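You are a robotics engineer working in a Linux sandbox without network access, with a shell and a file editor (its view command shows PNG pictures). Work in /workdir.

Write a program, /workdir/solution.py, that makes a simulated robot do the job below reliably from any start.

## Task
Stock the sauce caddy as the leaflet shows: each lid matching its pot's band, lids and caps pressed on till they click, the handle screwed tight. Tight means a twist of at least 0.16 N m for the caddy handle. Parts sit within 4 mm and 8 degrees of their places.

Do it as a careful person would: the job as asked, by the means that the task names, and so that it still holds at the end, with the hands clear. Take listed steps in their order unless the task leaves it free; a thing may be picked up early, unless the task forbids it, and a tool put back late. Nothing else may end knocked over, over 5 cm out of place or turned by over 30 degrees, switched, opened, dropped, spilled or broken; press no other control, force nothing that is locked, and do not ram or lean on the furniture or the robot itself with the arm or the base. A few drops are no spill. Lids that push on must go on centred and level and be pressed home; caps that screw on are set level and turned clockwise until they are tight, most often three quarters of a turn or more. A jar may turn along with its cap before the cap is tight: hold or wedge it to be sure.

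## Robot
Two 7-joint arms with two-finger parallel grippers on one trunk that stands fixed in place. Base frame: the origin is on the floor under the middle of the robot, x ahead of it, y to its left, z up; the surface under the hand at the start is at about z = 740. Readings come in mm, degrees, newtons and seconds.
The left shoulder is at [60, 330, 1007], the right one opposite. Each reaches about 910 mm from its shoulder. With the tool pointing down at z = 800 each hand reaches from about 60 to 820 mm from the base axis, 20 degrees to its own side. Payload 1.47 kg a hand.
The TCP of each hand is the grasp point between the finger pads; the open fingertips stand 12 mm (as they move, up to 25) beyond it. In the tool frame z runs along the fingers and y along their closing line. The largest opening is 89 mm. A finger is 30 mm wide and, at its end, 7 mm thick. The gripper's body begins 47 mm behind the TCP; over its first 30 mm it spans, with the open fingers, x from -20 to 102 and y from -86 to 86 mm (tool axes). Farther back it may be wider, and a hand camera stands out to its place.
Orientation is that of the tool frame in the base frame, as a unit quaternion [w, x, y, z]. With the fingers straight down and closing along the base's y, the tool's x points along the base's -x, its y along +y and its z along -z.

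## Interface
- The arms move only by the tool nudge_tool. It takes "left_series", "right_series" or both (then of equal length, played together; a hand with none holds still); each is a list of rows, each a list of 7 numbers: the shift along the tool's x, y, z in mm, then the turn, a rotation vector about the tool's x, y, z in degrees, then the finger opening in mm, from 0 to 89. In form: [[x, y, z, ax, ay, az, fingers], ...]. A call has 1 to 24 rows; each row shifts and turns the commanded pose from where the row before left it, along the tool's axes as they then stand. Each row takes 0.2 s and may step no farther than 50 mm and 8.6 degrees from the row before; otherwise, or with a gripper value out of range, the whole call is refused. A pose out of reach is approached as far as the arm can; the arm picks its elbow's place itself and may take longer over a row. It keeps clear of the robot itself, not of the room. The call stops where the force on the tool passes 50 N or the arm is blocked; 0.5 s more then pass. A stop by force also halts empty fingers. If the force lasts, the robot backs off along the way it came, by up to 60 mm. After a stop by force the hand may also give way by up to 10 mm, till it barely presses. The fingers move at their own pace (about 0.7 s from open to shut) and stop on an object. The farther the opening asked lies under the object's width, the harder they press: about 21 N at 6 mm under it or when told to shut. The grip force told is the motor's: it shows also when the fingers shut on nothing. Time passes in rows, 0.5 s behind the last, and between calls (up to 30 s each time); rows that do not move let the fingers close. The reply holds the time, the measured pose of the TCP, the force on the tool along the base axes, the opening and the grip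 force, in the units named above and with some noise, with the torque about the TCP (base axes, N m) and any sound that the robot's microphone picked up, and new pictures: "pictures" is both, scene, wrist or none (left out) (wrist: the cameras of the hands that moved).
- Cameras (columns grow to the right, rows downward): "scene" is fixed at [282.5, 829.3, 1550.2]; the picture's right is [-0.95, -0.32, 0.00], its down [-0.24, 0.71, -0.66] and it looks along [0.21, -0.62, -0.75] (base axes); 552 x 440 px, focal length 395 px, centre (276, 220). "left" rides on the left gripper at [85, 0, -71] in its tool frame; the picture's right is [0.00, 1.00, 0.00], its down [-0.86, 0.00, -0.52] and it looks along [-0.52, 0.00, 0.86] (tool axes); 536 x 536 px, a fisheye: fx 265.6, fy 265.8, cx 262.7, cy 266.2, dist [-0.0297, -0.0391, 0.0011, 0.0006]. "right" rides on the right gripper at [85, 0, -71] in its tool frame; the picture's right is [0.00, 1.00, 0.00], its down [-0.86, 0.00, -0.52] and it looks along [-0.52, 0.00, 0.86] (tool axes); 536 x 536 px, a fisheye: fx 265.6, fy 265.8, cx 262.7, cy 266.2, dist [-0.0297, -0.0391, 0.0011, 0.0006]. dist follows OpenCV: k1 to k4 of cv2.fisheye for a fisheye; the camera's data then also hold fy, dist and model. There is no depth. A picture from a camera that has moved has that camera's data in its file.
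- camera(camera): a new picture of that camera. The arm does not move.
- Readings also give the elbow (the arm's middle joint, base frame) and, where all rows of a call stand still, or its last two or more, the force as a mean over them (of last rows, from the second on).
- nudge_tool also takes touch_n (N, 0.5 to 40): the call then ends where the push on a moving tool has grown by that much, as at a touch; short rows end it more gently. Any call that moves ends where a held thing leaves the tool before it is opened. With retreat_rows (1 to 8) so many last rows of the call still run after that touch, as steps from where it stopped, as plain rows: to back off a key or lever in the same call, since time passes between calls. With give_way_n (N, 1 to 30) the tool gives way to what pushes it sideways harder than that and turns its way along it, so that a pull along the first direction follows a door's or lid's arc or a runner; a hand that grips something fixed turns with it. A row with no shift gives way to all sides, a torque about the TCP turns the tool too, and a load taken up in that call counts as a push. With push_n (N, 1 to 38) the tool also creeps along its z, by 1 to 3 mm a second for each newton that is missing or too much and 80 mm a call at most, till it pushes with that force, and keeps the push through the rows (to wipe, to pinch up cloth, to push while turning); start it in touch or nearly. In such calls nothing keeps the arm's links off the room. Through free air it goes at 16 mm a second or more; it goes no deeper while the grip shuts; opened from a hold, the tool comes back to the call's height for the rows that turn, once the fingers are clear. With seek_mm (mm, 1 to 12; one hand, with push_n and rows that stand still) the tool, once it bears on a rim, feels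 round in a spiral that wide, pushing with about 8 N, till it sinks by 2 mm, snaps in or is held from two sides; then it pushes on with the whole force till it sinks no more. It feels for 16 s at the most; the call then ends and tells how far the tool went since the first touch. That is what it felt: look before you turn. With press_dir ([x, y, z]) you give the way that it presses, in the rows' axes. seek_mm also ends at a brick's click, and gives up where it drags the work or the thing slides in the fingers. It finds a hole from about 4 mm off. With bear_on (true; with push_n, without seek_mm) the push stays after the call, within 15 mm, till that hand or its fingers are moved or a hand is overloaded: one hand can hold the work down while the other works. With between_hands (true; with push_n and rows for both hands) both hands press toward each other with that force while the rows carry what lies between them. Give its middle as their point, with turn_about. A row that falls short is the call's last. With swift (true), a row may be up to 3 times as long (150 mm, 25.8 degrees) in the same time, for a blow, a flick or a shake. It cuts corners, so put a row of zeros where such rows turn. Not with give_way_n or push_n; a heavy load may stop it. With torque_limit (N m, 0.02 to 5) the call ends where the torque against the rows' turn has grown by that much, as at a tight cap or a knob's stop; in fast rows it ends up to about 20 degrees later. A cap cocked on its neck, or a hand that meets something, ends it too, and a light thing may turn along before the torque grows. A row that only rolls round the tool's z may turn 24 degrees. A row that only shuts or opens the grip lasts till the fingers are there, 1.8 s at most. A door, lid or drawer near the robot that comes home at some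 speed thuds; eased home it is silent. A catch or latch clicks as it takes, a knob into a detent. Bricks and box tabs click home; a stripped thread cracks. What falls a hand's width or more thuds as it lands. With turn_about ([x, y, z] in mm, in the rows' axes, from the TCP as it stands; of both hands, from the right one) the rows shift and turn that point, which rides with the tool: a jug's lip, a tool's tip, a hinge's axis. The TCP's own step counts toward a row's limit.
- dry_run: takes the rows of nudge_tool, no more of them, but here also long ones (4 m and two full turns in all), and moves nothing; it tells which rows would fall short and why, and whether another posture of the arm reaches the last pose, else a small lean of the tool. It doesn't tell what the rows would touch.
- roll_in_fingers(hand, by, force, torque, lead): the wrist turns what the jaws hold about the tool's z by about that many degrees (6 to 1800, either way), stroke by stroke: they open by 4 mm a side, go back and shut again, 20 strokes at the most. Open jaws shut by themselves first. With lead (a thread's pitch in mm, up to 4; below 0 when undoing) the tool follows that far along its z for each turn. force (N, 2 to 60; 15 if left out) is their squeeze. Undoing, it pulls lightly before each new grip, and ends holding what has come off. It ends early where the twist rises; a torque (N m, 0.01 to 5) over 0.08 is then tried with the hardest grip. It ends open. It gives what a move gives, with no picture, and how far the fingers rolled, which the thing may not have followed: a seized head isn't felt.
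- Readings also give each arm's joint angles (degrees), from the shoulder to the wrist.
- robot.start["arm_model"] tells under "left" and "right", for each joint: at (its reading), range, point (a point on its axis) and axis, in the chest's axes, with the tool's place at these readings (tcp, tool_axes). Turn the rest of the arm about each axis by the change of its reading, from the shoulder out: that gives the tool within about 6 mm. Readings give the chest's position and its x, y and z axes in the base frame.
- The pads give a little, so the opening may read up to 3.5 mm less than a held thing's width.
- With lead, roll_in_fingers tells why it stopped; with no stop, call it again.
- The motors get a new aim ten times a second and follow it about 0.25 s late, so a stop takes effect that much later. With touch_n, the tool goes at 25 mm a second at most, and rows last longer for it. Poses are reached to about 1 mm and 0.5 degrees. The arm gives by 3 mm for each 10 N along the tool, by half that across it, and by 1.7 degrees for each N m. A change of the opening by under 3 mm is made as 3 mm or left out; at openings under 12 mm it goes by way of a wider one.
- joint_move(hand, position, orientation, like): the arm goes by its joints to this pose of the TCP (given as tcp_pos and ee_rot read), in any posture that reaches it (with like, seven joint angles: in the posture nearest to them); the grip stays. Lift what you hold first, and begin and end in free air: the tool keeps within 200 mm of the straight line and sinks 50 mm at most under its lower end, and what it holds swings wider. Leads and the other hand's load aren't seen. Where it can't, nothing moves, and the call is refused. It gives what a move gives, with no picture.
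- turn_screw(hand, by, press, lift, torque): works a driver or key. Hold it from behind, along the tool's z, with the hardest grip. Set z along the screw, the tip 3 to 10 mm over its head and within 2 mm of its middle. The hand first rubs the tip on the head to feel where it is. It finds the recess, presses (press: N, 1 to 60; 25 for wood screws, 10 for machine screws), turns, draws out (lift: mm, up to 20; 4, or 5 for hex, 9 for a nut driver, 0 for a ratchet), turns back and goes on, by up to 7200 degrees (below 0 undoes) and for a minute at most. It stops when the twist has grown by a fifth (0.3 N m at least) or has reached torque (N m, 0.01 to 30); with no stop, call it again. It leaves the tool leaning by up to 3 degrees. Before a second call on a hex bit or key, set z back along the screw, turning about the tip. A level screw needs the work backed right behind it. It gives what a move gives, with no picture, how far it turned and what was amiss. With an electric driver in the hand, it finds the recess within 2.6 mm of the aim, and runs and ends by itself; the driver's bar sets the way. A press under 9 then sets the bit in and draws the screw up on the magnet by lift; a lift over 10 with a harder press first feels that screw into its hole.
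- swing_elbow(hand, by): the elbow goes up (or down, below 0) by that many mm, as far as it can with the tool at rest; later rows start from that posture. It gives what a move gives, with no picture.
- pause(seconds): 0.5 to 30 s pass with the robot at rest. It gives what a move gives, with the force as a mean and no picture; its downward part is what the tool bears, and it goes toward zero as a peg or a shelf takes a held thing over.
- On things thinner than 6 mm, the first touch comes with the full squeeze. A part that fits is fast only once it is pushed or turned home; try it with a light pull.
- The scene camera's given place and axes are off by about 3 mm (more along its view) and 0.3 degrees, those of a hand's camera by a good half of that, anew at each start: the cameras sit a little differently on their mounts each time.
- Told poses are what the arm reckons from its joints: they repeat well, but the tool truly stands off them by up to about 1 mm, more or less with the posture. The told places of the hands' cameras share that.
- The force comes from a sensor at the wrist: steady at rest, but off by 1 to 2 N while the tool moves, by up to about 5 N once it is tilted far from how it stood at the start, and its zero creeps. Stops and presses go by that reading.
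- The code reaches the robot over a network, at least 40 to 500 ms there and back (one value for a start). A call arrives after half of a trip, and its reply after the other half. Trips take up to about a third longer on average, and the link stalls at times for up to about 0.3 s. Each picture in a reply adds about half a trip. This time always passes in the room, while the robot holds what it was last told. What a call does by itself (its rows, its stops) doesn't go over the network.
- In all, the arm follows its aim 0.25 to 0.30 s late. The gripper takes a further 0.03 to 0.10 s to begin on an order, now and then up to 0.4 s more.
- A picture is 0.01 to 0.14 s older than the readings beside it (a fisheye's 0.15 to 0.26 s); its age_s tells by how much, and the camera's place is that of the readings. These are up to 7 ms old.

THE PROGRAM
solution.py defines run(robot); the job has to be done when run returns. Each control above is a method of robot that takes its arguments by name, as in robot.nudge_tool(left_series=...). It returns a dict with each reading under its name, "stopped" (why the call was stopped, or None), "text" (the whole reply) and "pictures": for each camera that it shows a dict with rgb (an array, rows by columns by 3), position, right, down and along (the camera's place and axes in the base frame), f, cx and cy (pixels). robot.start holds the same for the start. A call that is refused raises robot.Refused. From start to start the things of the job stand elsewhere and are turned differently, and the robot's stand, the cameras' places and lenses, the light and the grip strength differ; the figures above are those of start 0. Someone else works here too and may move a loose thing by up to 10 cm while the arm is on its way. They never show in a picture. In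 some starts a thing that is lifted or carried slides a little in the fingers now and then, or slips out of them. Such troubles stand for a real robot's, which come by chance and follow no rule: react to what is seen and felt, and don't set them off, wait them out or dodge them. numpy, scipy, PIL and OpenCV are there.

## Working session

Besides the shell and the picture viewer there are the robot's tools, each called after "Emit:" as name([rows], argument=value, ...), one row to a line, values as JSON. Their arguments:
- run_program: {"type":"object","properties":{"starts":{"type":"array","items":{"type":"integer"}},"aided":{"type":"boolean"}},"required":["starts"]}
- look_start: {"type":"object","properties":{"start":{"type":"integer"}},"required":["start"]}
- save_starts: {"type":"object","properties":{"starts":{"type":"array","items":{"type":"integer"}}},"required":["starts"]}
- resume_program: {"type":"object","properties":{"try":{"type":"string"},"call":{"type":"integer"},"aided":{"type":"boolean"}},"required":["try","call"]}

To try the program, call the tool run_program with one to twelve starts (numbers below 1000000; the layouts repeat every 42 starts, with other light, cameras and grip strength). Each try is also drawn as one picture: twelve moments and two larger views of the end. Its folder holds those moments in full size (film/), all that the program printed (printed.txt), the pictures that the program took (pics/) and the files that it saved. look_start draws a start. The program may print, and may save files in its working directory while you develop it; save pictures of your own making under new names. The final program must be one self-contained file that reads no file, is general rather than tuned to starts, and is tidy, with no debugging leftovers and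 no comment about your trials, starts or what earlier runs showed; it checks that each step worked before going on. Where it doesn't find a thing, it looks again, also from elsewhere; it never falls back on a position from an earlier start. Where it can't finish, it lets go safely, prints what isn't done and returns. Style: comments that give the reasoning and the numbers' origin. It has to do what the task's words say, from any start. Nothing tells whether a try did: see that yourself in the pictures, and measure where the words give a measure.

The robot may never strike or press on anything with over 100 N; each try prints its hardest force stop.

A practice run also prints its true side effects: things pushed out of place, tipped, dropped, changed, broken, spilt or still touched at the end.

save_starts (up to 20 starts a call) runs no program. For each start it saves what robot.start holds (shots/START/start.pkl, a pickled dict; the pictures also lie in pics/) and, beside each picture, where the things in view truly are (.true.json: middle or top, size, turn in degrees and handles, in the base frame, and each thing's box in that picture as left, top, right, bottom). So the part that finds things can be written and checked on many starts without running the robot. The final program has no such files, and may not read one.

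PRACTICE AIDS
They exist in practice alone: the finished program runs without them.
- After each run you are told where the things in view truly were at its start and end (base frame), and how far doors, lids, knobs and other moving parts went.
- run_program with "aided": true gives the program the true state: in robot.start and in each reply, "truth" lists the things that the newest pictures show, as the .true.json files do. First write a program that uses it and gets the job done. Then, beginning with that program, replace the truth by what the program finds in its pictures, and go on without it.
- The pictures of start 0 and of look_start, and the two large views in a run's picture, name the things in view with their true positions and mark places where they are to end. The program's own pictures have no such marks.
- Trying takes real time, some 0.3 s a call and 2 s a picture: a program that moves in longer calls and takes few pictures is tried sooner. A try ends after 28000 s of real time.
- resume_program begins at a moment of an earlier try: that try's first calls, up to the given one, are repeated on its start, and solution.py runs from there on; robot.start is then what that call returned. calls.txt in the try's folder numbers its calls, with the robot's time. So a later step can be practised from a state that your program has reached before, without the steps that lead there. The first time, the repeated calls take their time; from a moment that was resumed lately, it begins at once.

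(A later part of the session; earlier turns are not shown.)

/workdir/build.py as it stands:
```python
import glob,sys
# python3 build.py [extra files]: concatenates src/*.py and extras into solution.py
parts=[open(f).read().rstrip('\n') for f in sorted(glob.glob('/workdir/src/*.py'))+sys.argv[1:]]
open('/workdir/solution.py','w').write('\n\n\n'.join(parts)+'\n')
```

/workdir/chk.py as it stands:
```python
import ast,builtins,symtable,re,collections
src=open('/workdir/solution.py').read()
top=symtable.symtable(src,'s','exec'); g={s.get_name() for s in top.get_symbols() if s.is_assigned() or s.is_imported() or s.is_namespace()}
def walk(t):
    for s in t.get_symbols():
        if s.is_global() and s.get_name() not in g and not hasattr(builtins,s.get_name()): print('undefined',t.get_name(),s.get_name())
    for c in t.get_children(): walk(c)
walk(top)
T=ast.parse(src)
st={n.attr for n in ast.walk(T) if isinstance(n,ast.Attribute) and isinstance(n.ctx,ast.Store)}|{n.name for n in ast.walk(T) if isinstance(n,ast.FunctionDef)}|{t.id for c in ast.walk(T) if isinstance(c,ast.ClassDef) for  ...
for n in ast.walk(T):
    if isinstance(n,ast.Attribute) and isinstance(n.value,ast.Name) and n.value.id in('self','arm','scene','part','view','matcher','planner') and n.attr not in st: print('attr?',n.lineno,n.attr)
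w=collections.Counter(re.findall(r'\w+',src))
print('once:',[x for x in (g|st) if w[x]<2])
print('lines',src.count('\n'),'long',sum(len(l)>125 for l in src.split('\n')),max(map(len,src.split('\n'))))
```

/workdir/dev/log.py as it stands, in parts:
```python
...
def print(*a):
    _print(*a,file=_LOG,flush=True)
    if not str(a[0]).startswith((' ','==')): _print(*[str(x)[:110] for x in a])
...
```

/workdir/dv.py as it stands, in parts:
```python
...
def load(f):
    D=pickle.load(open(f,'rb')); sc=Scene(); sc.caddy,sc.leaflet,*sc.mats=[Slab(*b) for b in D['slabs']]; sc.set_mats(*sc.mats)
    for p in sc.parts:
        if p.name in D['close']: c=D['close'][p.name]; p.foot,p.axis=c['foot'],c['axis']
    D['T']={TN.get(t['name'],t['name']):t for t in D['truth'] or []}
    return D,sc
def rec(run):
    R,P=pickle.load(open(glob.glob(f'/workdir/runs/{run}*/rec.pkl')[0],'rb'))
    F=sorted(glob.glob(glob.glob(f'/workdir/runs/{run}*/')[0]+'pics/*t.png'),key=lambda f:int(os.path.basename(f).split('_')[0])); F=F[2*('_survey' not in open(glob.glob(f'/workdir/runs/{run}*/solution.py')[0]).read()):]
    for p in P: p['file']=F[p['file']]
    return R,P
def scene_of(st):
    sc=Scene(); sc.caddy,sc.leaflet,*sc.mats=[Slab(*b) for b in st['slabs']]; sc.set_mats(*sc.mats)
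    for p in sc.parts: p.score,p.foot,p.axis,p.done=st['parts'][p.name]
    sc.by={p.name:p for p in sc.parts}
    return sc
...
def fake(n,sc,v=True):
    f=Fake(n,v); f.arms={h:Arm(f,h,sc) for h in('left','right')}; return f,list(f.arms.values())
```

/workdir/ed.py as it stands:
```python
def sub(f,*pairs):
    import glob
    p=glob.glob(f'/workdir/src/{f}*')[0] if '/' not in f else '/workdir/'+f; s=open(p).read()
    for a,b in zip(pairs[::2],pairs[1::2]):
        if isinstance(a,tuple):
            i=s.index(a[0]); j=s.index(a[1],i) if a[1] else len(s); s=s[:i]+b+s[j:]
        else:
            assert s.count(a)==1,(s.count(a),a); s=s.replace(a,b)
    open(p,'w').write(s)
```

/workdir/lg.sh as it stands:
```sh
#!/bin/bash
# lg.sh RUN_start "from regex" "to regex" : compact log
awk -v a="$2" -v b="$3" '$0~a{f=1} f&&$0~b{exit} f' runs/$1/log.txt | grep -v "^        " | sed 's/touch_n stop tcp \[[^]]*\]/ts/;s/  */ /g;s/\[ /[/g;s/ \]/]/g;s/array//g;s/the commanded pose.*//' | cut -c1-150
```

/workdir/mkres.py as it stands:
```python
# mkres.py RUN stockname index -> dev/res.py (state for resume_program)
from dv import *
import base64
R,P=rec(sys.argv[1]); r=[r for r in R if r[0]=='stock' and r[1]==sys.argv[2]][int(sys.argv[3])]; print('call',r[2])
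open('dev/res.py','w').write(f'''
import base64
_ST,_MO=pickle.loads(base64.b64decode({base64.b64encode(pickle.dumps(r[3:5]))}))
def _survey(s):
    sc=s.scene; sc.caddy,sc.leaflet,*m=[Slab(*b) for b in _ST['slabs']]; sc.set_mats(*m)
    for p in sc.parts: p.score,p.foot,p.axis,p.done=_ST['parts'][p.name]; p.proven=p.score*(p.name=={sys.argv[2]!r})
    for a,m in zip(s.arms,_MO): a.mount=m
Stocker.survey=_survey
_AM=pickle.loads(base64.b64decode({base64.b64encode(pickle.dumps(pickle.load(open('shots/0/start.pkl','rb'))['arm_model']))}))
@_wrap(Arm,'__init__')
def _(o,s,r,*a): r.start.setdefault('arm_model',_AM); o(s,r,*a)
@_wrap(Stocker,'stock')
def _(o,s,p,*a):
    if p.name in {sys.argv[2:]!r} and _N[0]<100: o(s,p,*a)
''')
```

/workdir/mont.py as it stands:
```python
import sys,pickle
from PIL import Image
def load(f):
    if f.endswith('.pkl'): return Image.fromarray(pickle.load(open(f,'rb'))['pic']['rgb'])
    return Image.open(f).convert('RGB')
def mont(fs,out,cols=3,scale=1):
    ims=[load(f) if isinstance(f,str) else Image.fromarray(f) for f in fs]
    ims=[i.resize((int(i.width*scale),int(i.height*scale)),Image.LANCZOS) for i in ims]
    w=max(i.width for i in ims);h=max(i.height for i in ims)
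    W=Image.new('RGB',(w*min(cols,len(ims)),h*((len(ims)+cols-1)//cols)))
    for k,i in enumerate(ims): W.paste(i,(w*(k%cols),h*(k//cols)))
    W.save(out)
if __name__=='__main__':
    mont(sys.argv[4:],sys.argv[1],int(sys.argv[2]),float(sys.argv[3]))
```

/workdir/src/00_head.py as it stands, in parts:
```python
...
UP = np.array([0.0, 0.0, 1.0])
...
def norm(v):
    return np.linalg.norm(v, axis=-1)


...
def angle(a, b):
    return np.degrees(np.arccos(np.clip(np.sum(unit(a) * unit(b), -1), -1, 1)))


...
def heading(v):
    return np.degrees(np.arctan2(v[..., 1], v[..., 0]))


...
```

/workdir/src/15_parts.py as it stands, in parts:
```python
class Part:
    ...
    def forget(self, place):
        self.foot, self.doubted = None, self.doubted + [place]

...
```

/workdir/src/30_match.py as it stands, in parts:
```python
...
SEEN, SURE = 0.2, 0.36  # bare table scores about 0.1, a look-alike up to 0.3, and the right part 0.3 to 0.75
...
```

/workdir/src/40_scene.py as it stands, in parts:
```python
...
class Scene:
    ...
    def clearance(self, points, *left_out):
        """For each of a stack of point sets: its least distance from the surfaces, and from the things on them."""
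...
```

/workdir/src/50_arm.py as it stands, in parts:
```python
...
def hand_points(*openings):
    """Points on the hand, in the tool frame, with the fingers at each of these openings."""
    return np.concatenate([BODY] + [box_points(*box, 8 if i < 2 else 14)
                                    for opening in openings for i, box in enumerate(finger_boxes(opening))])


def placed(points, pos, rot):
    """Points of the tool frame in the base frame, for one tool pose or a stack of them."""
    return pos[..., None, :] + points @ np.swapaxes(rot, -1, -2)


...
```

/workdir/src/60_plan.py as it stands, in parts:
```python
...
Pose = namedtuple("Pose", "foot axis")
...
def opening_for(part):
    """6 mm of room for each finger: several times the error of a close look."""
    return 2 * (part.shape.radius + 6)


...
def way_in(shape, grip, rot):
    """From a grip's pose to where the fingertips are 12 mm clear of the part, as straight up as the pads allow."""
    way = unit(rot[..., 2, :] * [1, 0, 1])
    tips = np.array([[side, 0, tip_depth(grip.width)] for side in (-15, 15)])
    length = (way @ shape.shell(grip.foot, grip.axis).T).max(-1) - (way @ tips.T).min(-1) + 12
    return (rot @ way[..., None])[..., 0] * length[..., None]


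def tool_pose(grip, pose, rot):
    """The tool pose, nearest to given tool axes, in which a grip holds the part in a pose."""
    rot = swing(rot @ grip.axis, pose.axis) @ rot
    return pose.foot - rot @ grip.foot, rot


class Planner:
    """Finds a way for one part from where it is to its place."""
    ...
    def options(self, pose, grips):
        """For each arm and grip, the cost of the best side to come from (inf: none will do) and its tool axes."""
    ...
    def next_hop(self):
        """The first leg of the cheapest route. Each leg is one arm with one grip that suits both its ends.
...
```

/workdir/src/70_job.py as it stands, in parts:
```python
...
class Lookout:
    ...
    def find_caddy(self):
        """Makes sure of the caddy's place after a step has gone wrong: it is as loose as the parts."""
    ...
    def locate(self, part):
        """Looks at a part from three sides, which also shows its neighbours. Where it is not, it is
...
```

View /workdir/runs/041_start630041/film.png

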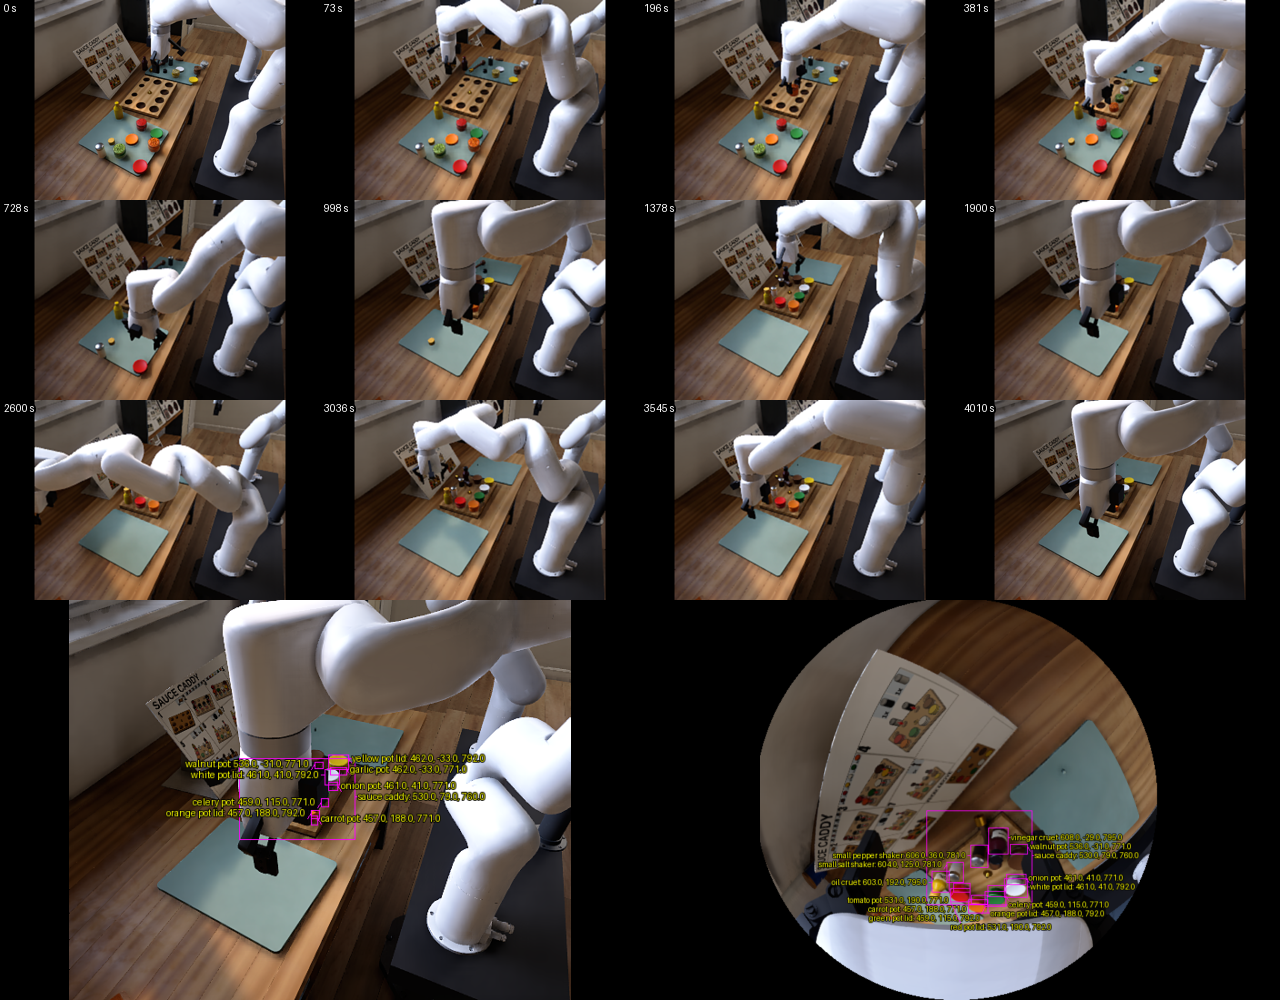

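```bash
cd /workdir && sed -n 60,200p src/40_scene.py; awk '/== handle call 672/{f=1} /== handle call 702/{exit} f' runs/041_start630041/log.txt | cut -c1-170
```

```text
            inside, outside = sample(image, pixels).transpose(1, 0, 2)
            weight = sample(view.free, pixels).min(1) / (norm(points[:, 0] - view.eye) / 300) ** 4
            total += weight * np.tanh((outside - inside) / 0.25) * (np.abs(inside - tone(rgb)[0] - 0.02) < 0.13)
            weights += weight
        scores = np.mean(total / weights, 1)
        best = poses[scores.argmax()]
    return board_at(*best) if scores.max() > 0.08 else None


class Scene:
    """What is known of the things on the table."""

    def __init__(self):
        self.parts = parts_in_order()
        self.holes = [part for part in self.parts if part.shape in (POT, SHAKER, CRUET)]
        self.caddy, self.leaflet, self.table, self.shelf, self.mats = None, None, None, None, []

    def set_mats(self, left, right):
        """The mats lie along the table's edge, 40 mm from it. The table ends 160 mm beside the right
        one, where a shelf stands by the wall. It is 770 mm deep."""
        frame = mat_at(*right.middle[:2], heading(left.middle - right.middle) - 90)
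        self.mats = [left, right]
        self.table = Slab(frame.world((170, 360, 0)), frame.axes, (370, 645, 0))
        self.shelf = Slab(frame.world((480, -590, 0)), frame.axes, (200, 300, 360))

    def others(self, *left_out):
        return [part for part in self.parts if part.foot is not None and part not in left_out]

    def loose(self):
        return [part for part in self.parts if not part.done]

    def top_of(self, part):
        """What shows of a part from above: its lid or cap, once that is on."""
        return next((other for other in self.parts if other.base is part and other.done), part)

    def seat(self, part):
        """Where the part's foot belongs."""
        under = part.base.foot if part.base else self.caddy.world(part.place)
        return np.append(under[:2], SEATS[part.shape].rest)

    def in_place(self, part):
        return norm(part.foot - self.seat(part)) < 4 and angle(part.axis, UP) < 8

    def move_caddy(self, caddy):
        """Takes a newer fit of the caddy; what is in it goes along."""
        for part in self.parts:
            if part.done:
                part.foot = caddy.world(self.caddy.local(part.foot))
        self.caddy = caddy

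    def ground(self, points):
        """The height of table, mat, caddy or stocked part under the points. Their edges are known to about 2 mm."""
        height = np.full(points.shape[:-1], TABLE)
        for mat in self.mats:
            height[mat.covers(points, -1)] = MAT
        inside = self.caddy.covers(points, -1)
        local = self.caddy.local(points[inside])[:, :2]
        in_hole = np.any([norm(local - part.place[:2]) < part.shape.radius + 4 for part in self.holes], 0)
        height[inside] = np.where(in_hole, HOLE_FLOOR, PLATE)
        for part in self.parts:
            if part.done and len(local):
                z, r = part.shape.wall[::-1].T
                top = np.interp(norm(local - part.place[:2]) + 2, np.maximum.accumulate(r), z, right=-np.inf)
                height[inside] = np.maximum(height[inside], part.foot[2] + top)
        return height

    def search_caddy(self, views):
        """Tries every place and turn of the caddy's pattern: dark holes, or the parts that fill them."""
        cell, low, high = 4, (100, -400), (950, 550)
        brightness, marks = None, []
        for part in self.holes:
            top = self.top_of(part)
            if part.done:
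                grid = plane_grid(low, high, top.foot[2] + 0.85 * top.shape.height, cell)
                mark = overhead(views, [view.likeness(top.colours[top.shape.skins[-1]]) for view in views], grid)
            else:
                if brightness is None:
                    grid = plane_grid(low, high, PLATE, cell)
                    brightness = overhead(views, [view.tones[..., 2] for view in views], grid)
                mark = -brightness
            radius = part.shape.radius / cell
            ring = np.abs(np.hypot(*np.mgrid[-10:11, -10:11]) - radius - 2) < 0.7
            mark = gaussian_filter(mark, 0.4 * radius) - percentile_filter(mark, 75, footprint=ring)
            marks.append(np.clip(mark, 0, 0.6))
        trials = []
        for yaw in np.arange(0, 360, 2):
            total = sum(np.roll(mark, -np.round(turn(UP, yaw) @ part.place / cell)[:2].astype(int), (0, 1))
                        for part, mark in zip(self.holes, marks))
            trials.append((total.max(), *(low + cell * np.array(np.unravel_index(total.argmax(), total.shape))), yaw))
        _, x, y, yaw = max(trials)
        if sum(part.done for part in self.holes) > 3:
            return self.fit_caddy(views, self.fit_stocked(views, (x, y, yaw)))
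        # Half a turn changes little but the size of two holes, so the edges have to decide.
        return max((self.fit_caddy(views, caddy_at(x, y, yaw + flip)) for flip in (0, 180)), key=lambda fit: fit[0])

    def fit_stocked(self, views, best):
        """Refines the caddy's x, y and yaw by the parts that stand in it."""
        matchers = {top: Matcher(top, views) for top in map(self.top_of, self.holes) if top.done}
        random = np.random.default_rng(0)
        for size in np.geomspace(1, 0.05, 10):
            poses = np.vstack([best, best + random.normal(size=(40, 3)) * [4, 4, 2] * size])
            scores = 0
            for top, matcher in matchers.items():
                feet = np.array([[*caddy_at(*pose).world(top.place)[:2], top.foot[2]] for pose in poses])
                scores += matcher.score(feet, np.tile(UP, (len(feet), 1)), size)
            best = poses[scores.argmax()]
        return caddy_at(*best)

    def fit_caddy(self, views, caddy, mount=None, focus=None):
        """Fits the rims of the empty holes and of the stud's flange, and with them the camera's mount where
        one is given; the rim of the part in focus counts most. Returns the share of the rims in view
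        that agree, the caddy and the mount."""
        rays = level(np.arange(0, 360, 10))
        owners = [part for part in self.loose() if not part.base]
        centres = [part.place + (RIMS[part.shape][1] - caddy.middle[2]) * UP for part in owners]
        centres = np.repeat(centres, len(rays), 0)
        spokes = np.concatenate([RIMS[part.shape][0] * rays for part in owners])
        on_hole = np.repeat([part in self.holes for part in owners], len(rays))
        counts = np.repeat([1 if focus in (None, part) else 0.25 for part in owners], len(rays))
        start = np.array([*caddy.middle[:2], heading(caddy.axes[:, 0]), *(() if mount is None else mount)])
        spread = np.array([20, 20, 3, 2, 2, 2, 0.3, 0.3, 0.3])[:len(start)]
        frees = [view.free_of(self.others()) for view in views]

        def misses(state, edges):
            if mount is not None:
                for view in views:
                    view.remount(state[3:])
            world = caddy_at(*state[:3]).world(centres) + spokes
            return np.array([np.sum((view.project(world) - found) * normals, 1)
                             for view, (normals, found) in zip(views, edges)])

        state = start
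        for reach in (8, 5, 3, 2):
            caddy, edges, weights, visible = caddy_at(*state[:3]), [], [], []
            for view, free in zip(views, frees):
                pixels, normals, _ = view.trace(caddy.world(centres) + spokes, np.cross(UP, unit(spokes)), spokes)
                found, weight = view.seek_edges(pixels, normals, reach, free, on_hole)
                edges.append((normals, found))
                weights.append(weight * counts)
                visible.append(sample(free, pixels) * counts)
            state = least_squares(lambda x: np.append(3 * misses(x, edges) * weights, (x - start) / spread),
== handle call 672 t 1849 cpu 135
        caddy 0.96 [531.3  79.5] -88.50 
   FINDCADDY [0.8 0.6 0. ] 0.2941761910187726
   refit[174] handle False 0.52->0.52 foot [524.8 -27.7 797.5] tilt 0 moved 0.0
   identify[175] handle 0.39 [613   1 776] 87 
   refit[176] handle True 0.39->0.34 foot [675.5 -30.5 767.1] tilt 84 moved 2.6
   NOHOP[178]
   hop left slant -36 w 31 foot [ 63.7   0.  125.3] lean 48->36 to (array([384.8, 321.9, 750. ]), array([0., 0., 1.]))
        polish n1 0.40 d [0.3 0.1 0. ] a 0.0
   glance[179] True [0.3 0.1 0. ] 
       touch_n stop tcp [554.9  30.5 811.8] foot None F [ 0.6  0.1 -0.1] T [-8.  6. -2.] w 42.5
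handle: the fingers met something
```

```bash
cd /workdir; sed -n 205,310p src/40_scene.py; grep -n "def finger_boxes" -A14 src/*.py | cut -d- -f3-; cat > t36.py <<'E'
from dv import *
R,P=rec('041_start630041'); sc=scene_of(R[178][3]); p=sc.by['handle']; f,arms=fake(630041,sc,False)
print(p.foot,p.axis,p.foot+p.axis*125)
for cramped in (False,True):
    pl=Planner(sc,arms,p,cramped); c,r=pl.options(Pose(p.foot,p.axis),pl.grips)
    for i,g in enumerate(pl.grips):
        a=c[:,i].argmin()
        if np.isfinite(c[a,i]):
            pos,rot=tool_pose(g,p,r[a,i]); out=way_in(p.shape,g,rot); pts=placed(hand_points(g.width,opening_for(p)),pos,rot)
            print(cramped,'slant',round(90+heading(g.axis[::2])),'w',g.width,'cost',c[:,i],'lean',round(angle(rot[:,2],-UP)),[np.round(sc.clearance(pts+out*t,p),1).tolist() for t in (0,.5,1)])
E
python3 t36.py
```

```text
    def candidates(self, part, views, around, reach):
        """The best fit of a part at each patch of its colours in a square."""
        grid = plane_grid(around - reach, around + reach, MAT + min(part.shape.radius, 0.8 * part.shape.height), 3)
        grid = grid[self._likely(grid).any(1)]
        found = []
        count = 15 if part.proven or part.doubted else 5  # a stray part may show poorly, on wood or in shade
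        for spot in Matcher(part, views).blobs(grid, self._likely, count) if views and len(grid) > 1 else []:
            matcher = Matcher(part, nearest_views(views, spot, 3))
            _, foot, axis = matcher.climb(*matcher.poses_at(spot), self.ground, keep=3, rounds=7)[0]
            middle = foot + axis * part.shape.height / 2
            axes = np.array([axis, *matcher.standing])
            score, foot, axis = matcher.climb(np.array([middle] * len(axes)), axes, self.ground, rounds=7)[0]
            shown = sum(sample(view.free, view.project(part.shape.shell(foot, axis))).mean() for view in matcher.views)
            found.append(Sighting(score * min(1, 0.4 + 0.3 * shown) * self._likely(middle[None])[0] ** 0.3, foot, axis))
        return found

    def identify(self, parts, views, around, reach, least):
        """Gives each of these parts one of its candidates with at least that score, so that no two
        share a thing and the scores add up best. Returns the parts that got none."""
        found, stud = [], self.seat(self.parts[-1])
        for row, part in enumerate(parts):
            for score, foot, axis in self.candidates(part, views, around, reach):
                middle = foot + axis * part.shape.height / 2
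                taken = any(other.shape.distance(middle, other.foot, other.axis) < 0 for other in self.others(*parts))
                if not taken and not (part.shape is CAP and norm(middle - stud) < 14):  # its brass looks like a cap
                    score *= 0.5 ** sum(norm(middle - place) < 20 for place in part.doubted)
                    found.append((Sighting(score, foot, axis), middle, row))
        things, scores = [], {}
        for sighting, middle, row in sorted(found, key=lambda entry: -entry[0].score):
            same = [norm((centre - middle)[:2]) < 22 or parts[kind].shape.distance(middle, *best[1:]) < 0
                    for best, centre, kind in things]
            if not any(same):
                things.append((sighting, middle, row))
            scores.setdefault((row, np.argmax(same + [True])), sighting)
        table = np.zeros((len(parts), len(things) + len(parts)))
        for key, sighting in scores.items():
            table[key] = sighting.score - least
        missing = []
        for part, key in zip(parts, zip(*linear_sum_assignment(table, maximize=True))):
            if table[key] > 0:
                part.score, part.foot, part.axis = scores[key]
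            else:
                missing.append(part)
        return missing

    def refit(self, part, views, thorough):
        """Fits a part anew where it was last seen, if thorough in every attitude. Tells whether it is still there."""
        matcher = Matcher(part, views, self.others(part))
        half = part.shape.height / 2
        best = Sighting(0, part.foot, part.axis)
        for _ in range(1 + thorough):
            middle = best.foot + best.axis * half
            found = matcher.climb(middle[None], best.axis[None], self.ground)
            if thorough:
                found += matcher.climb(*matcher.poses_at(middle), self.ground, keep=6)[:3]
            fits = [best] + [matcher.polish(*pose) for _, *pose in found]
            best = max(fits, key=lambda fit: fit.score + 0.02 * (abs(fit.axis[2]) > 0.99))
        if thorough:  # it may lean on another loose thing, higher than the ground would have it
            _, *pose = matcher.climb(best.foot[None] + best.axis * half, best.axis[None], rounds=16)[0]
            aloft = matcher.polish(*pose)
            best = aloft if aloft.score > best.score + 0.03 else best
        if best.score < max(SEEN, 0.6 * part.score, 0.45 * part.proven):
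            return False
        part.score, foot, axis = best
        for upright in matcher.standing:
            if angle(axis, upright) < 6:
                foot, axis = foot + (axis - upright) * half, upright
        shell = part.shape.shell(foot, axis)
        sunk = (self.ground(shell) - shell[:, 2]).max()
        foot = foot + UP * sunk * (abs(sunk) < 3)
        _, part.foot, part.axis = matcher.polish(foot, axis, shift=(3, 3, 0.01), lean=0.01)
        if part.base:  # the outline of a lid or cap does not tell its ends apart
            if part.shape is CAP and abs(part.axis[2]) > 0.7:
                part.laid = -UP if hollow_up(part, views) else UP
            if part.axis @ part.laid < -0.5:
                part.swap_ends()
        return True

    def _likely(self, points):
        """How readily a patch of colour counts as a part: not on the leaflet, the shelf or the floor.
        The caddy's holes look much like the dark parts."""
        local = self.leaflet.local(points)
        behind_leaflet = (local[..., 2] < 0) & (np.abs(local[..., 1]) < self.leaflet.half[1])
        in_the_open = self.table.covers(points) & ~behind_leaflet & ~self.shelf.covers(points, 60)
        return in_the_open * np.where(self.ground(points) == HOLE_FLOOR, 0.3, 1)

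    def clearance(self, points, *left_out):
        """For each of a stack of point sets: its least distance from the surfaces, and from the things on them."""
        local = self.leaflet.local(points)  # its prop fills the room behind it; 8 mm for the error of the fit
        things = np.maximum(np.abs(local[..., 1]) - self.leaflet.half[1] - 5, local[..., 2])
        things = np.maximum(things, local[..., 0] - self.leaflet.half[0]) - 8
        if self.shelf:
            things = np.minimum(things, self.shelf.distance(points))
        surfaces, is_low = points[..., 2] - PLATE, points[..., 2] < CRUISE + 50
        low = points[is_low]
        surfaces[is_low] = np.min([low[:, 2] - TABLE] + [slab.distance(low) for slab in self.mats + [self.caddy]], 0)
        gaps = things[is_low]
        for mat in self.mats[1:]:  # the right mat carries a small peg
            gaps = np.minimum(gaps, norm(low - mat.world((120, 0, 9))) - 8)
        for part in self.others(*left_out):
            near = np.flatnonzero(np.abs(low[:, 1] - part.middle[1]) < part.shape.size + 30)
            near = near[norm(low[near] - part.middle) < part.shape.size + 30]
            gaps[near] = np.minimum(gaps[near], part.shape.distance(low[near], part.foot, part.axis))
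        things[is_low] = gaps
        return surfaces.min(-1), things.min(-1)
src/20_view.py:12:def finger_boxes(opening):
    """The fingers as boxes (low corner, high corner) in the tool frame: pad, rib, joint and link."""
    tip, boxes = tip_depth(opening), []
    for half_width, thickness, begin, end in ((15, 7, 0, 42), (10, 14, 14, 45), (18, 22, 42, 62), (18, 42, 52, 75)):
        for inner in (opening / 2, -opening / 2 - thickness):
            boxes.append(((-half_width, inner, tip - end), (half_width, inner + thickness, tip - begin)))
    return boxes


def box_points(low, high, spacing):
    """Points on the faces of a box."""
    ticks = [np.linspace(a, b, int(np.ceil((b - a) / spacing)) + 1) for a, b in zip(low, high)]
    grid = np.stack(np.meshgrid(*ticks), -1).reshape(-1, 3)
    return grid[np.any(np.isclose(grid, low) | np.isclose(grid, high), 1)]
Traceback (most recent call last):
  File "/workdir/t36.py", line 2, in <module>
    R,P=rec('041_start630041'); sc=scene_of(R[178][3]); p=sc.by['handle']; f,arms=fake(630041,sc,False)
        ~~~^^^^^^^^^^^^^^^^^^^
  File "/workdir/dv.py", line 36, in rec
    for p in P: p['file']=F[p['file']]
                          ~^^^^^^^^^^^
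IndexError: list index out of range
```

```bash
cd /workdir && sed -i "s/    for p in P: p\['file'\]=F\[p\['file'\]\]/    for p in P: p['file']=F[p['file']] if p['file']<len(F) else None/" dv.py && python3 t36.py
```

```text
[675.52 -30.46 767.11] [-0.89  0.44  0.1 ] [564.21  24.88 780.21]
True slant -36 w 30.8 cost [4.68 5.04] lean 48 [[12.0, -0.3], [28.3, 5.8], [44.6, 13.2]]
True slant 55 w 30.8 cost [ inf 4.79] lean 29 [[12.7, -0.4], [28.7, 1.8], [44.6, 12.5]]
True slant -55 w 30.8 cost [4.7 4.8] lean 29 [[12.7, -0.4], [28.7, 1.8], [44.6, 12.5]]
True slant 72 w 30.8 cost [ inf 4.92] lean 12 [[13.1, -1.1], [28.9, 2.4], [44.6, 7.0]]
True slant 72 w 22.4 cost [ inf 8.73] lean 19 [[5.3, -0.5], [24.6, 5.6], [43.8, 13.1]]
True slant -72 w 30.8 cost [4.88 4.89] lean 12 [[13.1, -1.1], [28.9, 2.4], [44.6, 7.0]]
True slant -72 w 22.4 cost [7.42 8.67] lean 19 [[5.3, -0.5], [24.6, 5.6], [43.8, 13.1]]
True slant 90 w 30.8 cost [ inf 5.25] lean 6 [[10.2, -1.1], [27.4, 1.6], [44.6, 3.2]]
True slant 90 w 22.4 cost [ inf 6.03] lean 6 [[1.8, 0.3], [24.4, 10.6], [47.2, 11.1]]
True slant -90 w 30.8 cost [5.23 5.23] lean 6 [[10.2, -1.3], [27.4, 1.6], [44.6, 3.2]]
True slant -90 w 22.4 cost [ inf 4.85] lean 6 [[1.8, 4.6], [24.4, 10.6], [47.2, 11.1]]
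True slant 108 w 22.4 cost [ inf 6.37] lean 28 [[2.0, 12.7], [21.2, 12.5], [40.2, 13.1]]
```

```bash
cd /workdir && cp -r src src_041 && python3 - <<'E'
from ed import sub
sub('15','''        self.doubted = []  # places where something else may have been taken for it
''','''        self.doubted = []  # places where something else may have been taken for it
        self.blocked = []  # tool poses in which the fingers met something on their way to it
''')
sub('60','''            cost[good] += np.where(clear, np.maximum(10 - things, 0) / 4, np.inf)
''','''            # Under 2.5 mm, the error of a close look, an extra stopover is soon the better way.
            cost[good] += np.where(clear, np.interp(things, [-2, 2.5, 10], [12, 1.9, 0]), np.inf)
            for place, axes in self.part.blocked:  # the same within 18 degrees, whichever side the camera is on
                alike = np.abs(np.sum(rot[good] * axes, 1))[:, 1:].min(1) > 0.95
                cost[good] += 8 * alike * (norm(pos - place) < 15)
''','''([UP], 5, np.inf), (level''','''([UP], 5, 18), (level''')
sub('70','''    def locate(self, part):
''','''    def locate(self, part, attempts=7):
''','''        for attempt in range(7):
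''','''        for attempt in range(attempts):
''','''                part.forget(spot)
        return False
''','''                part.forget(spot)
        return False

    def seek_better(self, part):
        """A thing that looked little like the part may be something else. It is kept unless another is found."""
        seen = part.score, part.foot, part.axis
        part.forget(part.middle)
        if not self.locate(part, attempts=2):
            part.score, part.foot, part.axis = seen
''')
sub('80','''        if norm(pos - arm.pos) > 4:
            raise''','''        if norm(pos - arm.pos) > 4:
            part.blocked.append((pos, rot))
            raise''','''            self.find_caddy()
''','''            self.find_caddy()
            if part.foot is not None and part.score < min(SURE, 0.7 * part.proven):
                self.seek_better(part)
''','''        """Gets the hands empty and clear. A part still held goes back, one that fell is first sought
        below the hand, and a thing that looked little like it is taken for something else."""
''','''        """Gets the hands empty and clear. A part still held goes back; one that fell is first sought below the hand."""
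''','''        elif part.foot is not None and part.score < min(SURE, 0.7 * part.proven):
            part.forget(part.middle)
''','')
E
python3 build.py && python3 chk.py; grep -n "^SEEN\|^SURE\|SEEN, SURE" src/*.py; cat > t37.py <<'E'
from dv import *
R,P=rec('041_start630041'); sc=scene_of(R[178][3]); p=sc.by['handle']; f,arms=fake(630041,sc,False)
for i in range(4):
    t=time.time(); h=Planner(sc,arms,p,True).next_hop()
    if not h: break
    pos,rot=tool_pose(h.grip,p,h.take); print(h.arm.name,'slant',round(90+heading(h.grip.axis[::2])),h.grip.width,pos,'to',h.target,round(time.time()-t)); p.blocked.append((pos,rot))
E
python3 t37.py
```

```text
once: []
lines 1750 long 0 120
src/30_match.py:4:SEEN, SURE = 0.2, 0.36  # bare table scores about 0.1, a look-alike up to 0.3, and the right part 0.3 to 0.75
right slant -55 30.8 [559.01  34.5  804.81] to Pose(foot=array([ 449.42, -229.25,  750.  ]), axis=array([0., 0., 1.])) 4
left slant -36 30.8 [556.46  35.13 802.95] to Pose(foot=array([384.84, 321.94, 750.  ]), axis=array([0., 0., 1.])) 4
right slant -90 22.4 [664.09 -24.78 789.13] to Pose(foot=array([ 558.35, -278.14,  765.4 ]), axis=array([-0.71,  0.71,  0.  ])) 10
right slant -55 30.8 [559.01  34.5  804.81] to Pose(foot=array([ 449.42, -229.25,  750.  ]), axis=array([0., 0., 1.])) 10
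```

```bash
cd /workdir && python3 - <<'E'
from ed import sub
sub('80','for attempt in range(6):','for attempt in range(8):')
E
cat > t38.py <<'E'
# cramped-mode choices on all recorded NOHOP states, for the source folder given
from dv import *
for _f in sorted(glob.glob(sys.argv[1]+'/*.py')): exec(open(_f).read())
for fn in sorted(glob.glob('runs/0[2-4]*/log.txt')):
    run=fn.split('/')[1]
    if 'NOHOP' not in open(fn).read() or run<'027' or not os.path.exists(f'runs/{run}/rec.pkl'): continue
    R,P=pickle.load(open(f'runs/{run}/rec.pkl','rb')); seen=set()
    for k,r in enumerate(R):
        if r[0]=='nohop' and r[1] not in seen:
            seen.add(r[1]); sc=scene_of(r[3]); p=sc.by[r[1]]; f,arms=fake(int(run.split('start')[1]),sc,False); h=Planner(sc,arms,p,True).next_hop()
            print(run,k,r[1],h and (h.arm.name,round(90+heading(h.grip.axis[::2])),float(h.grip.width),h.target and float(h.target.axis[2])))
E
(python3 t38.py src_041 > /tmp/a.txt &  python3 t38.py src > /tmp/b.txt; wait); paste /tmp/a.txt <(cut -d' ' -f5- /tmp/b.txt)
python3 mkres.py 041_start630041 handle 1 && python3 build.py dev/log.py dev/res.py
```

```text
call 672Traceback (most recent call last):
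Traceback (most recent call last):
  File "/workdir/t38.py", line 10, in <module>
    seen.add(r[1]); sc=scene_of(r[3]); p=sc.by[r[1]]; f,arms=fake(int(run.split('start')[1]),sc,False); h=Planner(sc,arms,p,True).next_hop()
                                                                                                          ~~~~~~~^^^^^^^^^^^^^^^^
  File "<string>", line 68, in __init__
  File "<string>", line 23, in grips_for
KeyError: <dv.Shape object at 0x7faa4844deb0>
  File "/workdir/t38.py", line 10, in <module>
    seen.add(r[1]); sc=scene_of(r[3]); p=sc.by[r[1]]; f,arms=fake(int(run.split('start')[1]),sc,False); h=Planner(sc,arms,p,True).next_hop()
                                                                                                          ~~~~~~~^^^^^^^^^^^^^^^^
  File "<string>", line 68, in __init__
  File "<string>", line 23, in grips_for
KeyError: <dv.Shape object at 0x7efc2c5d5eb0>
```

```bash
cd /workdir && sed -i "s#^for _f in sorted(glob.glob(sys.argv\[1\]+'/\*.py')): .*#exec(open(sys.argv[1]+'/60_plan.py').read())#" t38.py && (python3 t38.py src_041 > /tmp/a.txt &  python3 t38.py src > /tmp/b.txt; wait); paste /tmp/a.txt <(cut -d' ' -f5- /tmp/b.txt)
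```

```text
027_start124 180 handle ('right', 72, 22.4, 0.0)	72, 22.4, 0.0)
029_start130 162 oil cap None	None
033_start8417 12 carrot pot ('left', 252, 48.99837398373984, 0.0)	('left', 252, 48.99837398373984, 0.0)
034_start42022 165 vinegar cap ('right', -36, 26.6, 1.0)	('right', -36, 26.6, 1.0)
036_start420035 3 handle ('right', -90, 30.8, 0.0)	-90, 30.8, 0.0)
037_start420035 3 handle ('right', -90, 30.8, 0.0)	-90, 30.8, 0.0)
038_start504039 131 pepper shaker ('right', 125, 31.058498023715416, 0.0)	('right', 125, 31.058498023715416, 0.0)
038_start504040 205 handle ('right', 72, 22.4, 0.0)	72, 22.4, 0.0)
041_start630041 178 handle ('left', -36, 30.8, 1.0)	-55, 30.8, 1.0)
```

Emit:
resume_program(try="041_start630041", call=672)

```text
start 630041: the program ran to its end; ended at 1466 s after 55 calls; force stops 0; side effects: none; picture: runs/042_start630041/film.png
truly, at the start (base frame, mm): sauce caddy middle [530.0, 79.0, 760.0], turned -89.0 degrees; carrot pot middle [362.0, 392.0, 773.0], turned 78.0 degrees; celery pot middle [475.0, 474.0, 773.0], turned -96.0 degrees; onion pot middle [328.0, -333.0, 769.0], turned -105.0 degrees; garlic pot middle [463.0, -150.0, 773.0], turned -90.0 degrees; tomato pot middle [459.0, 315.0, 773.0], turned -96.0 degrees; walnut pot middle [349.0, -243.0, 773.0], turned 178.0 degrees; oil cruet middle [594.0, 295.0, 797.0], turned 37.0 degrees; vinegar cruet middle [685.0, -162.0, 787.0], turned 5.0 degrees; small salt shaker middle [540.0, 507.0, 783.0], turned 16.0 degrees; small pepper shaker middle [543.0, -270.0, 783.0], turned -90.0 degrees; orange pot lid middle [467.0, 394.0, 756.0], turned -96.0 degrees; green pot lid middle [382.0, 322.0, 756.0], turned -96.0 degrees; white pot lid middle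 [463.0, -230.0, 756.0], turned -90.0 degrees; yellow pot lid middle [347.0, -150.0, 756.0], turned 55.0 degrees; red pot lid middle [373.0, 494.0, 756.0], turned -157.0 degrees
truly, at the end (base frame, mm): sauce caddy middle [530.0, 79.0, 760.0], turned -89.0 degrees; carrot pot middle [457.0, 188.0, 771.0], turned 37.0 degrees; celery pot middle [459.0, 115.0, 771.0], turned -141.0 degrees; onion pot middle [461.0, 41.0, 771.0], turned -60.0 degrees; garlic pot middle [463.0, -33.0, 771.0], turned -90.0 degrees; tomato pot middle [531.0, 190.0, 771.0], turned -95.0 degrees; walnut pot middle [536.0, -31.0, 771.0], turned 179.0 degrees; oil cruet middle [603.0, 192.0, 795.0], turned 22.0 degrees; vinegar cruet middle [608.0, -29.0, 795.0], turned -11.0 degrees; small salt shaker middle [604.0, 126.0, 781.0], turned 1.0 degrees; small pepper shaker middle [606.0, 36.0, 781.0], turned -76.0 degrees; orange pot lid middle [457.0, 188.0, 792.0], turned -96.0 degrees; green pot lid middle [459.0, 115.0, 792.0], turned -126.0 degrees; white pot lid middle [461.0, 41.0, 792.0], turned -60.0 degrees; yellow pot lid middle [463.0, -33.0, 792.0], turned 70.0 degrees; red pot lid middle [531.0, 190.0, 792.0], turned 173.0 degrees
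The caddy is stocked.
END 55 1075.0212779045105 29.250019918
```

```bash
cd /workdir; ./lg.sh 042_start630041 "== handle" XXXX | cut -c1-130
```

```text
== handle call 0 t 876 cpu 1
 refit[1] handle False 0.52->0.52 foot [524.8 -27.7 797.5] tilt 0 moved 0.0
 identify[2] handle 0.39 [612 1 776] 87 
 refit[3] handle True 0.39->0.34 foot [675.6 -30.5 766.8] tilt 84 moved 3.0
 NOHOP[5]
 hop right slant -55 w 31 foot [97.8 0. 98.2] lean 32->55 to (([449.4, -229.3, 750.]), ([0., 0., 1.]))
 glance[6] True [-0.1 0. 0.] 
 touch_n tcp [559. 33.6 805.1] foot None F [0.3 -0.1 0.5] T [6. 7. 0.] w 43.2
 picked [97.5 -0. 98.3] -54.9 w 31.3
 pictures tcp [473. -223.6 921.3] foot [449.2 -229.9 785.1] F [-2.6 -0.2 -3.3] T [-3. 8. 5.] w 31.3
 grip[7] d [0.1 -0.2 -0.6] da [-0.2 0.1 0.3] 
 ts foot [450.3 -228.5 750.3] F [-2.6 -0.3 -2.1] T [-2. 9. 5.] w 31.3
 refit[8] handle True 0.34->0.51 foot [450.3 -229.2 750.] tilt 0 moved 0.7
 hop right slant 0 w 31 foot [-0. 0. 134.7] lean 0->0 to None
 glance[10] True [0.2 0.5 0.] 
 touch_n tcp [450.4 -228.4 884.6] foot None F [0.1 0. -0.5] T [1. 1. 0.] w 42.8
 picked [0.5 0. 134.5] -0.1 w 31.3
 grip[11] d [0.2 0.4 -0.2] da [-0.4 -0.3 0.] 
 aim[12] [532.4 80.5 769.] d [-0.1 1.5 0.] 
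 grip[13] d [0. 0. -0.] da [-0.1 -0. 0.] 
 aim[14] [532.7 80.2 769.] d [0.3 -0.3 0.] 
 ts foot [533.3 78.9 769.9] F [-0.4 -0.5 -0.2] T [-3. 1. 1.] w 31.3
 rolled 1070.0 [533.6, 80.2, 901.9]
 rolled 1.0 [533.8, 80.2, 902.0]
 STOP # 50 the twist at the wrist rose to the torque asked for
 glance[15] True [-0.2 -0.2 0.] 
The caddy is stocked.
END 55 1075.0212779045105 29.250019918
```

```bash
cd /workdir && python3 build.py && python3 chk.py && cp solution.py final_candidate.py && md5sum solution.py && grep -c "pickle\|_wrap\|open(" solution.py
```

```text
once: []
lines 1750 long 0 120
d47d908b946e43d91f296b1f2a7a60ff  solution.py
0
```

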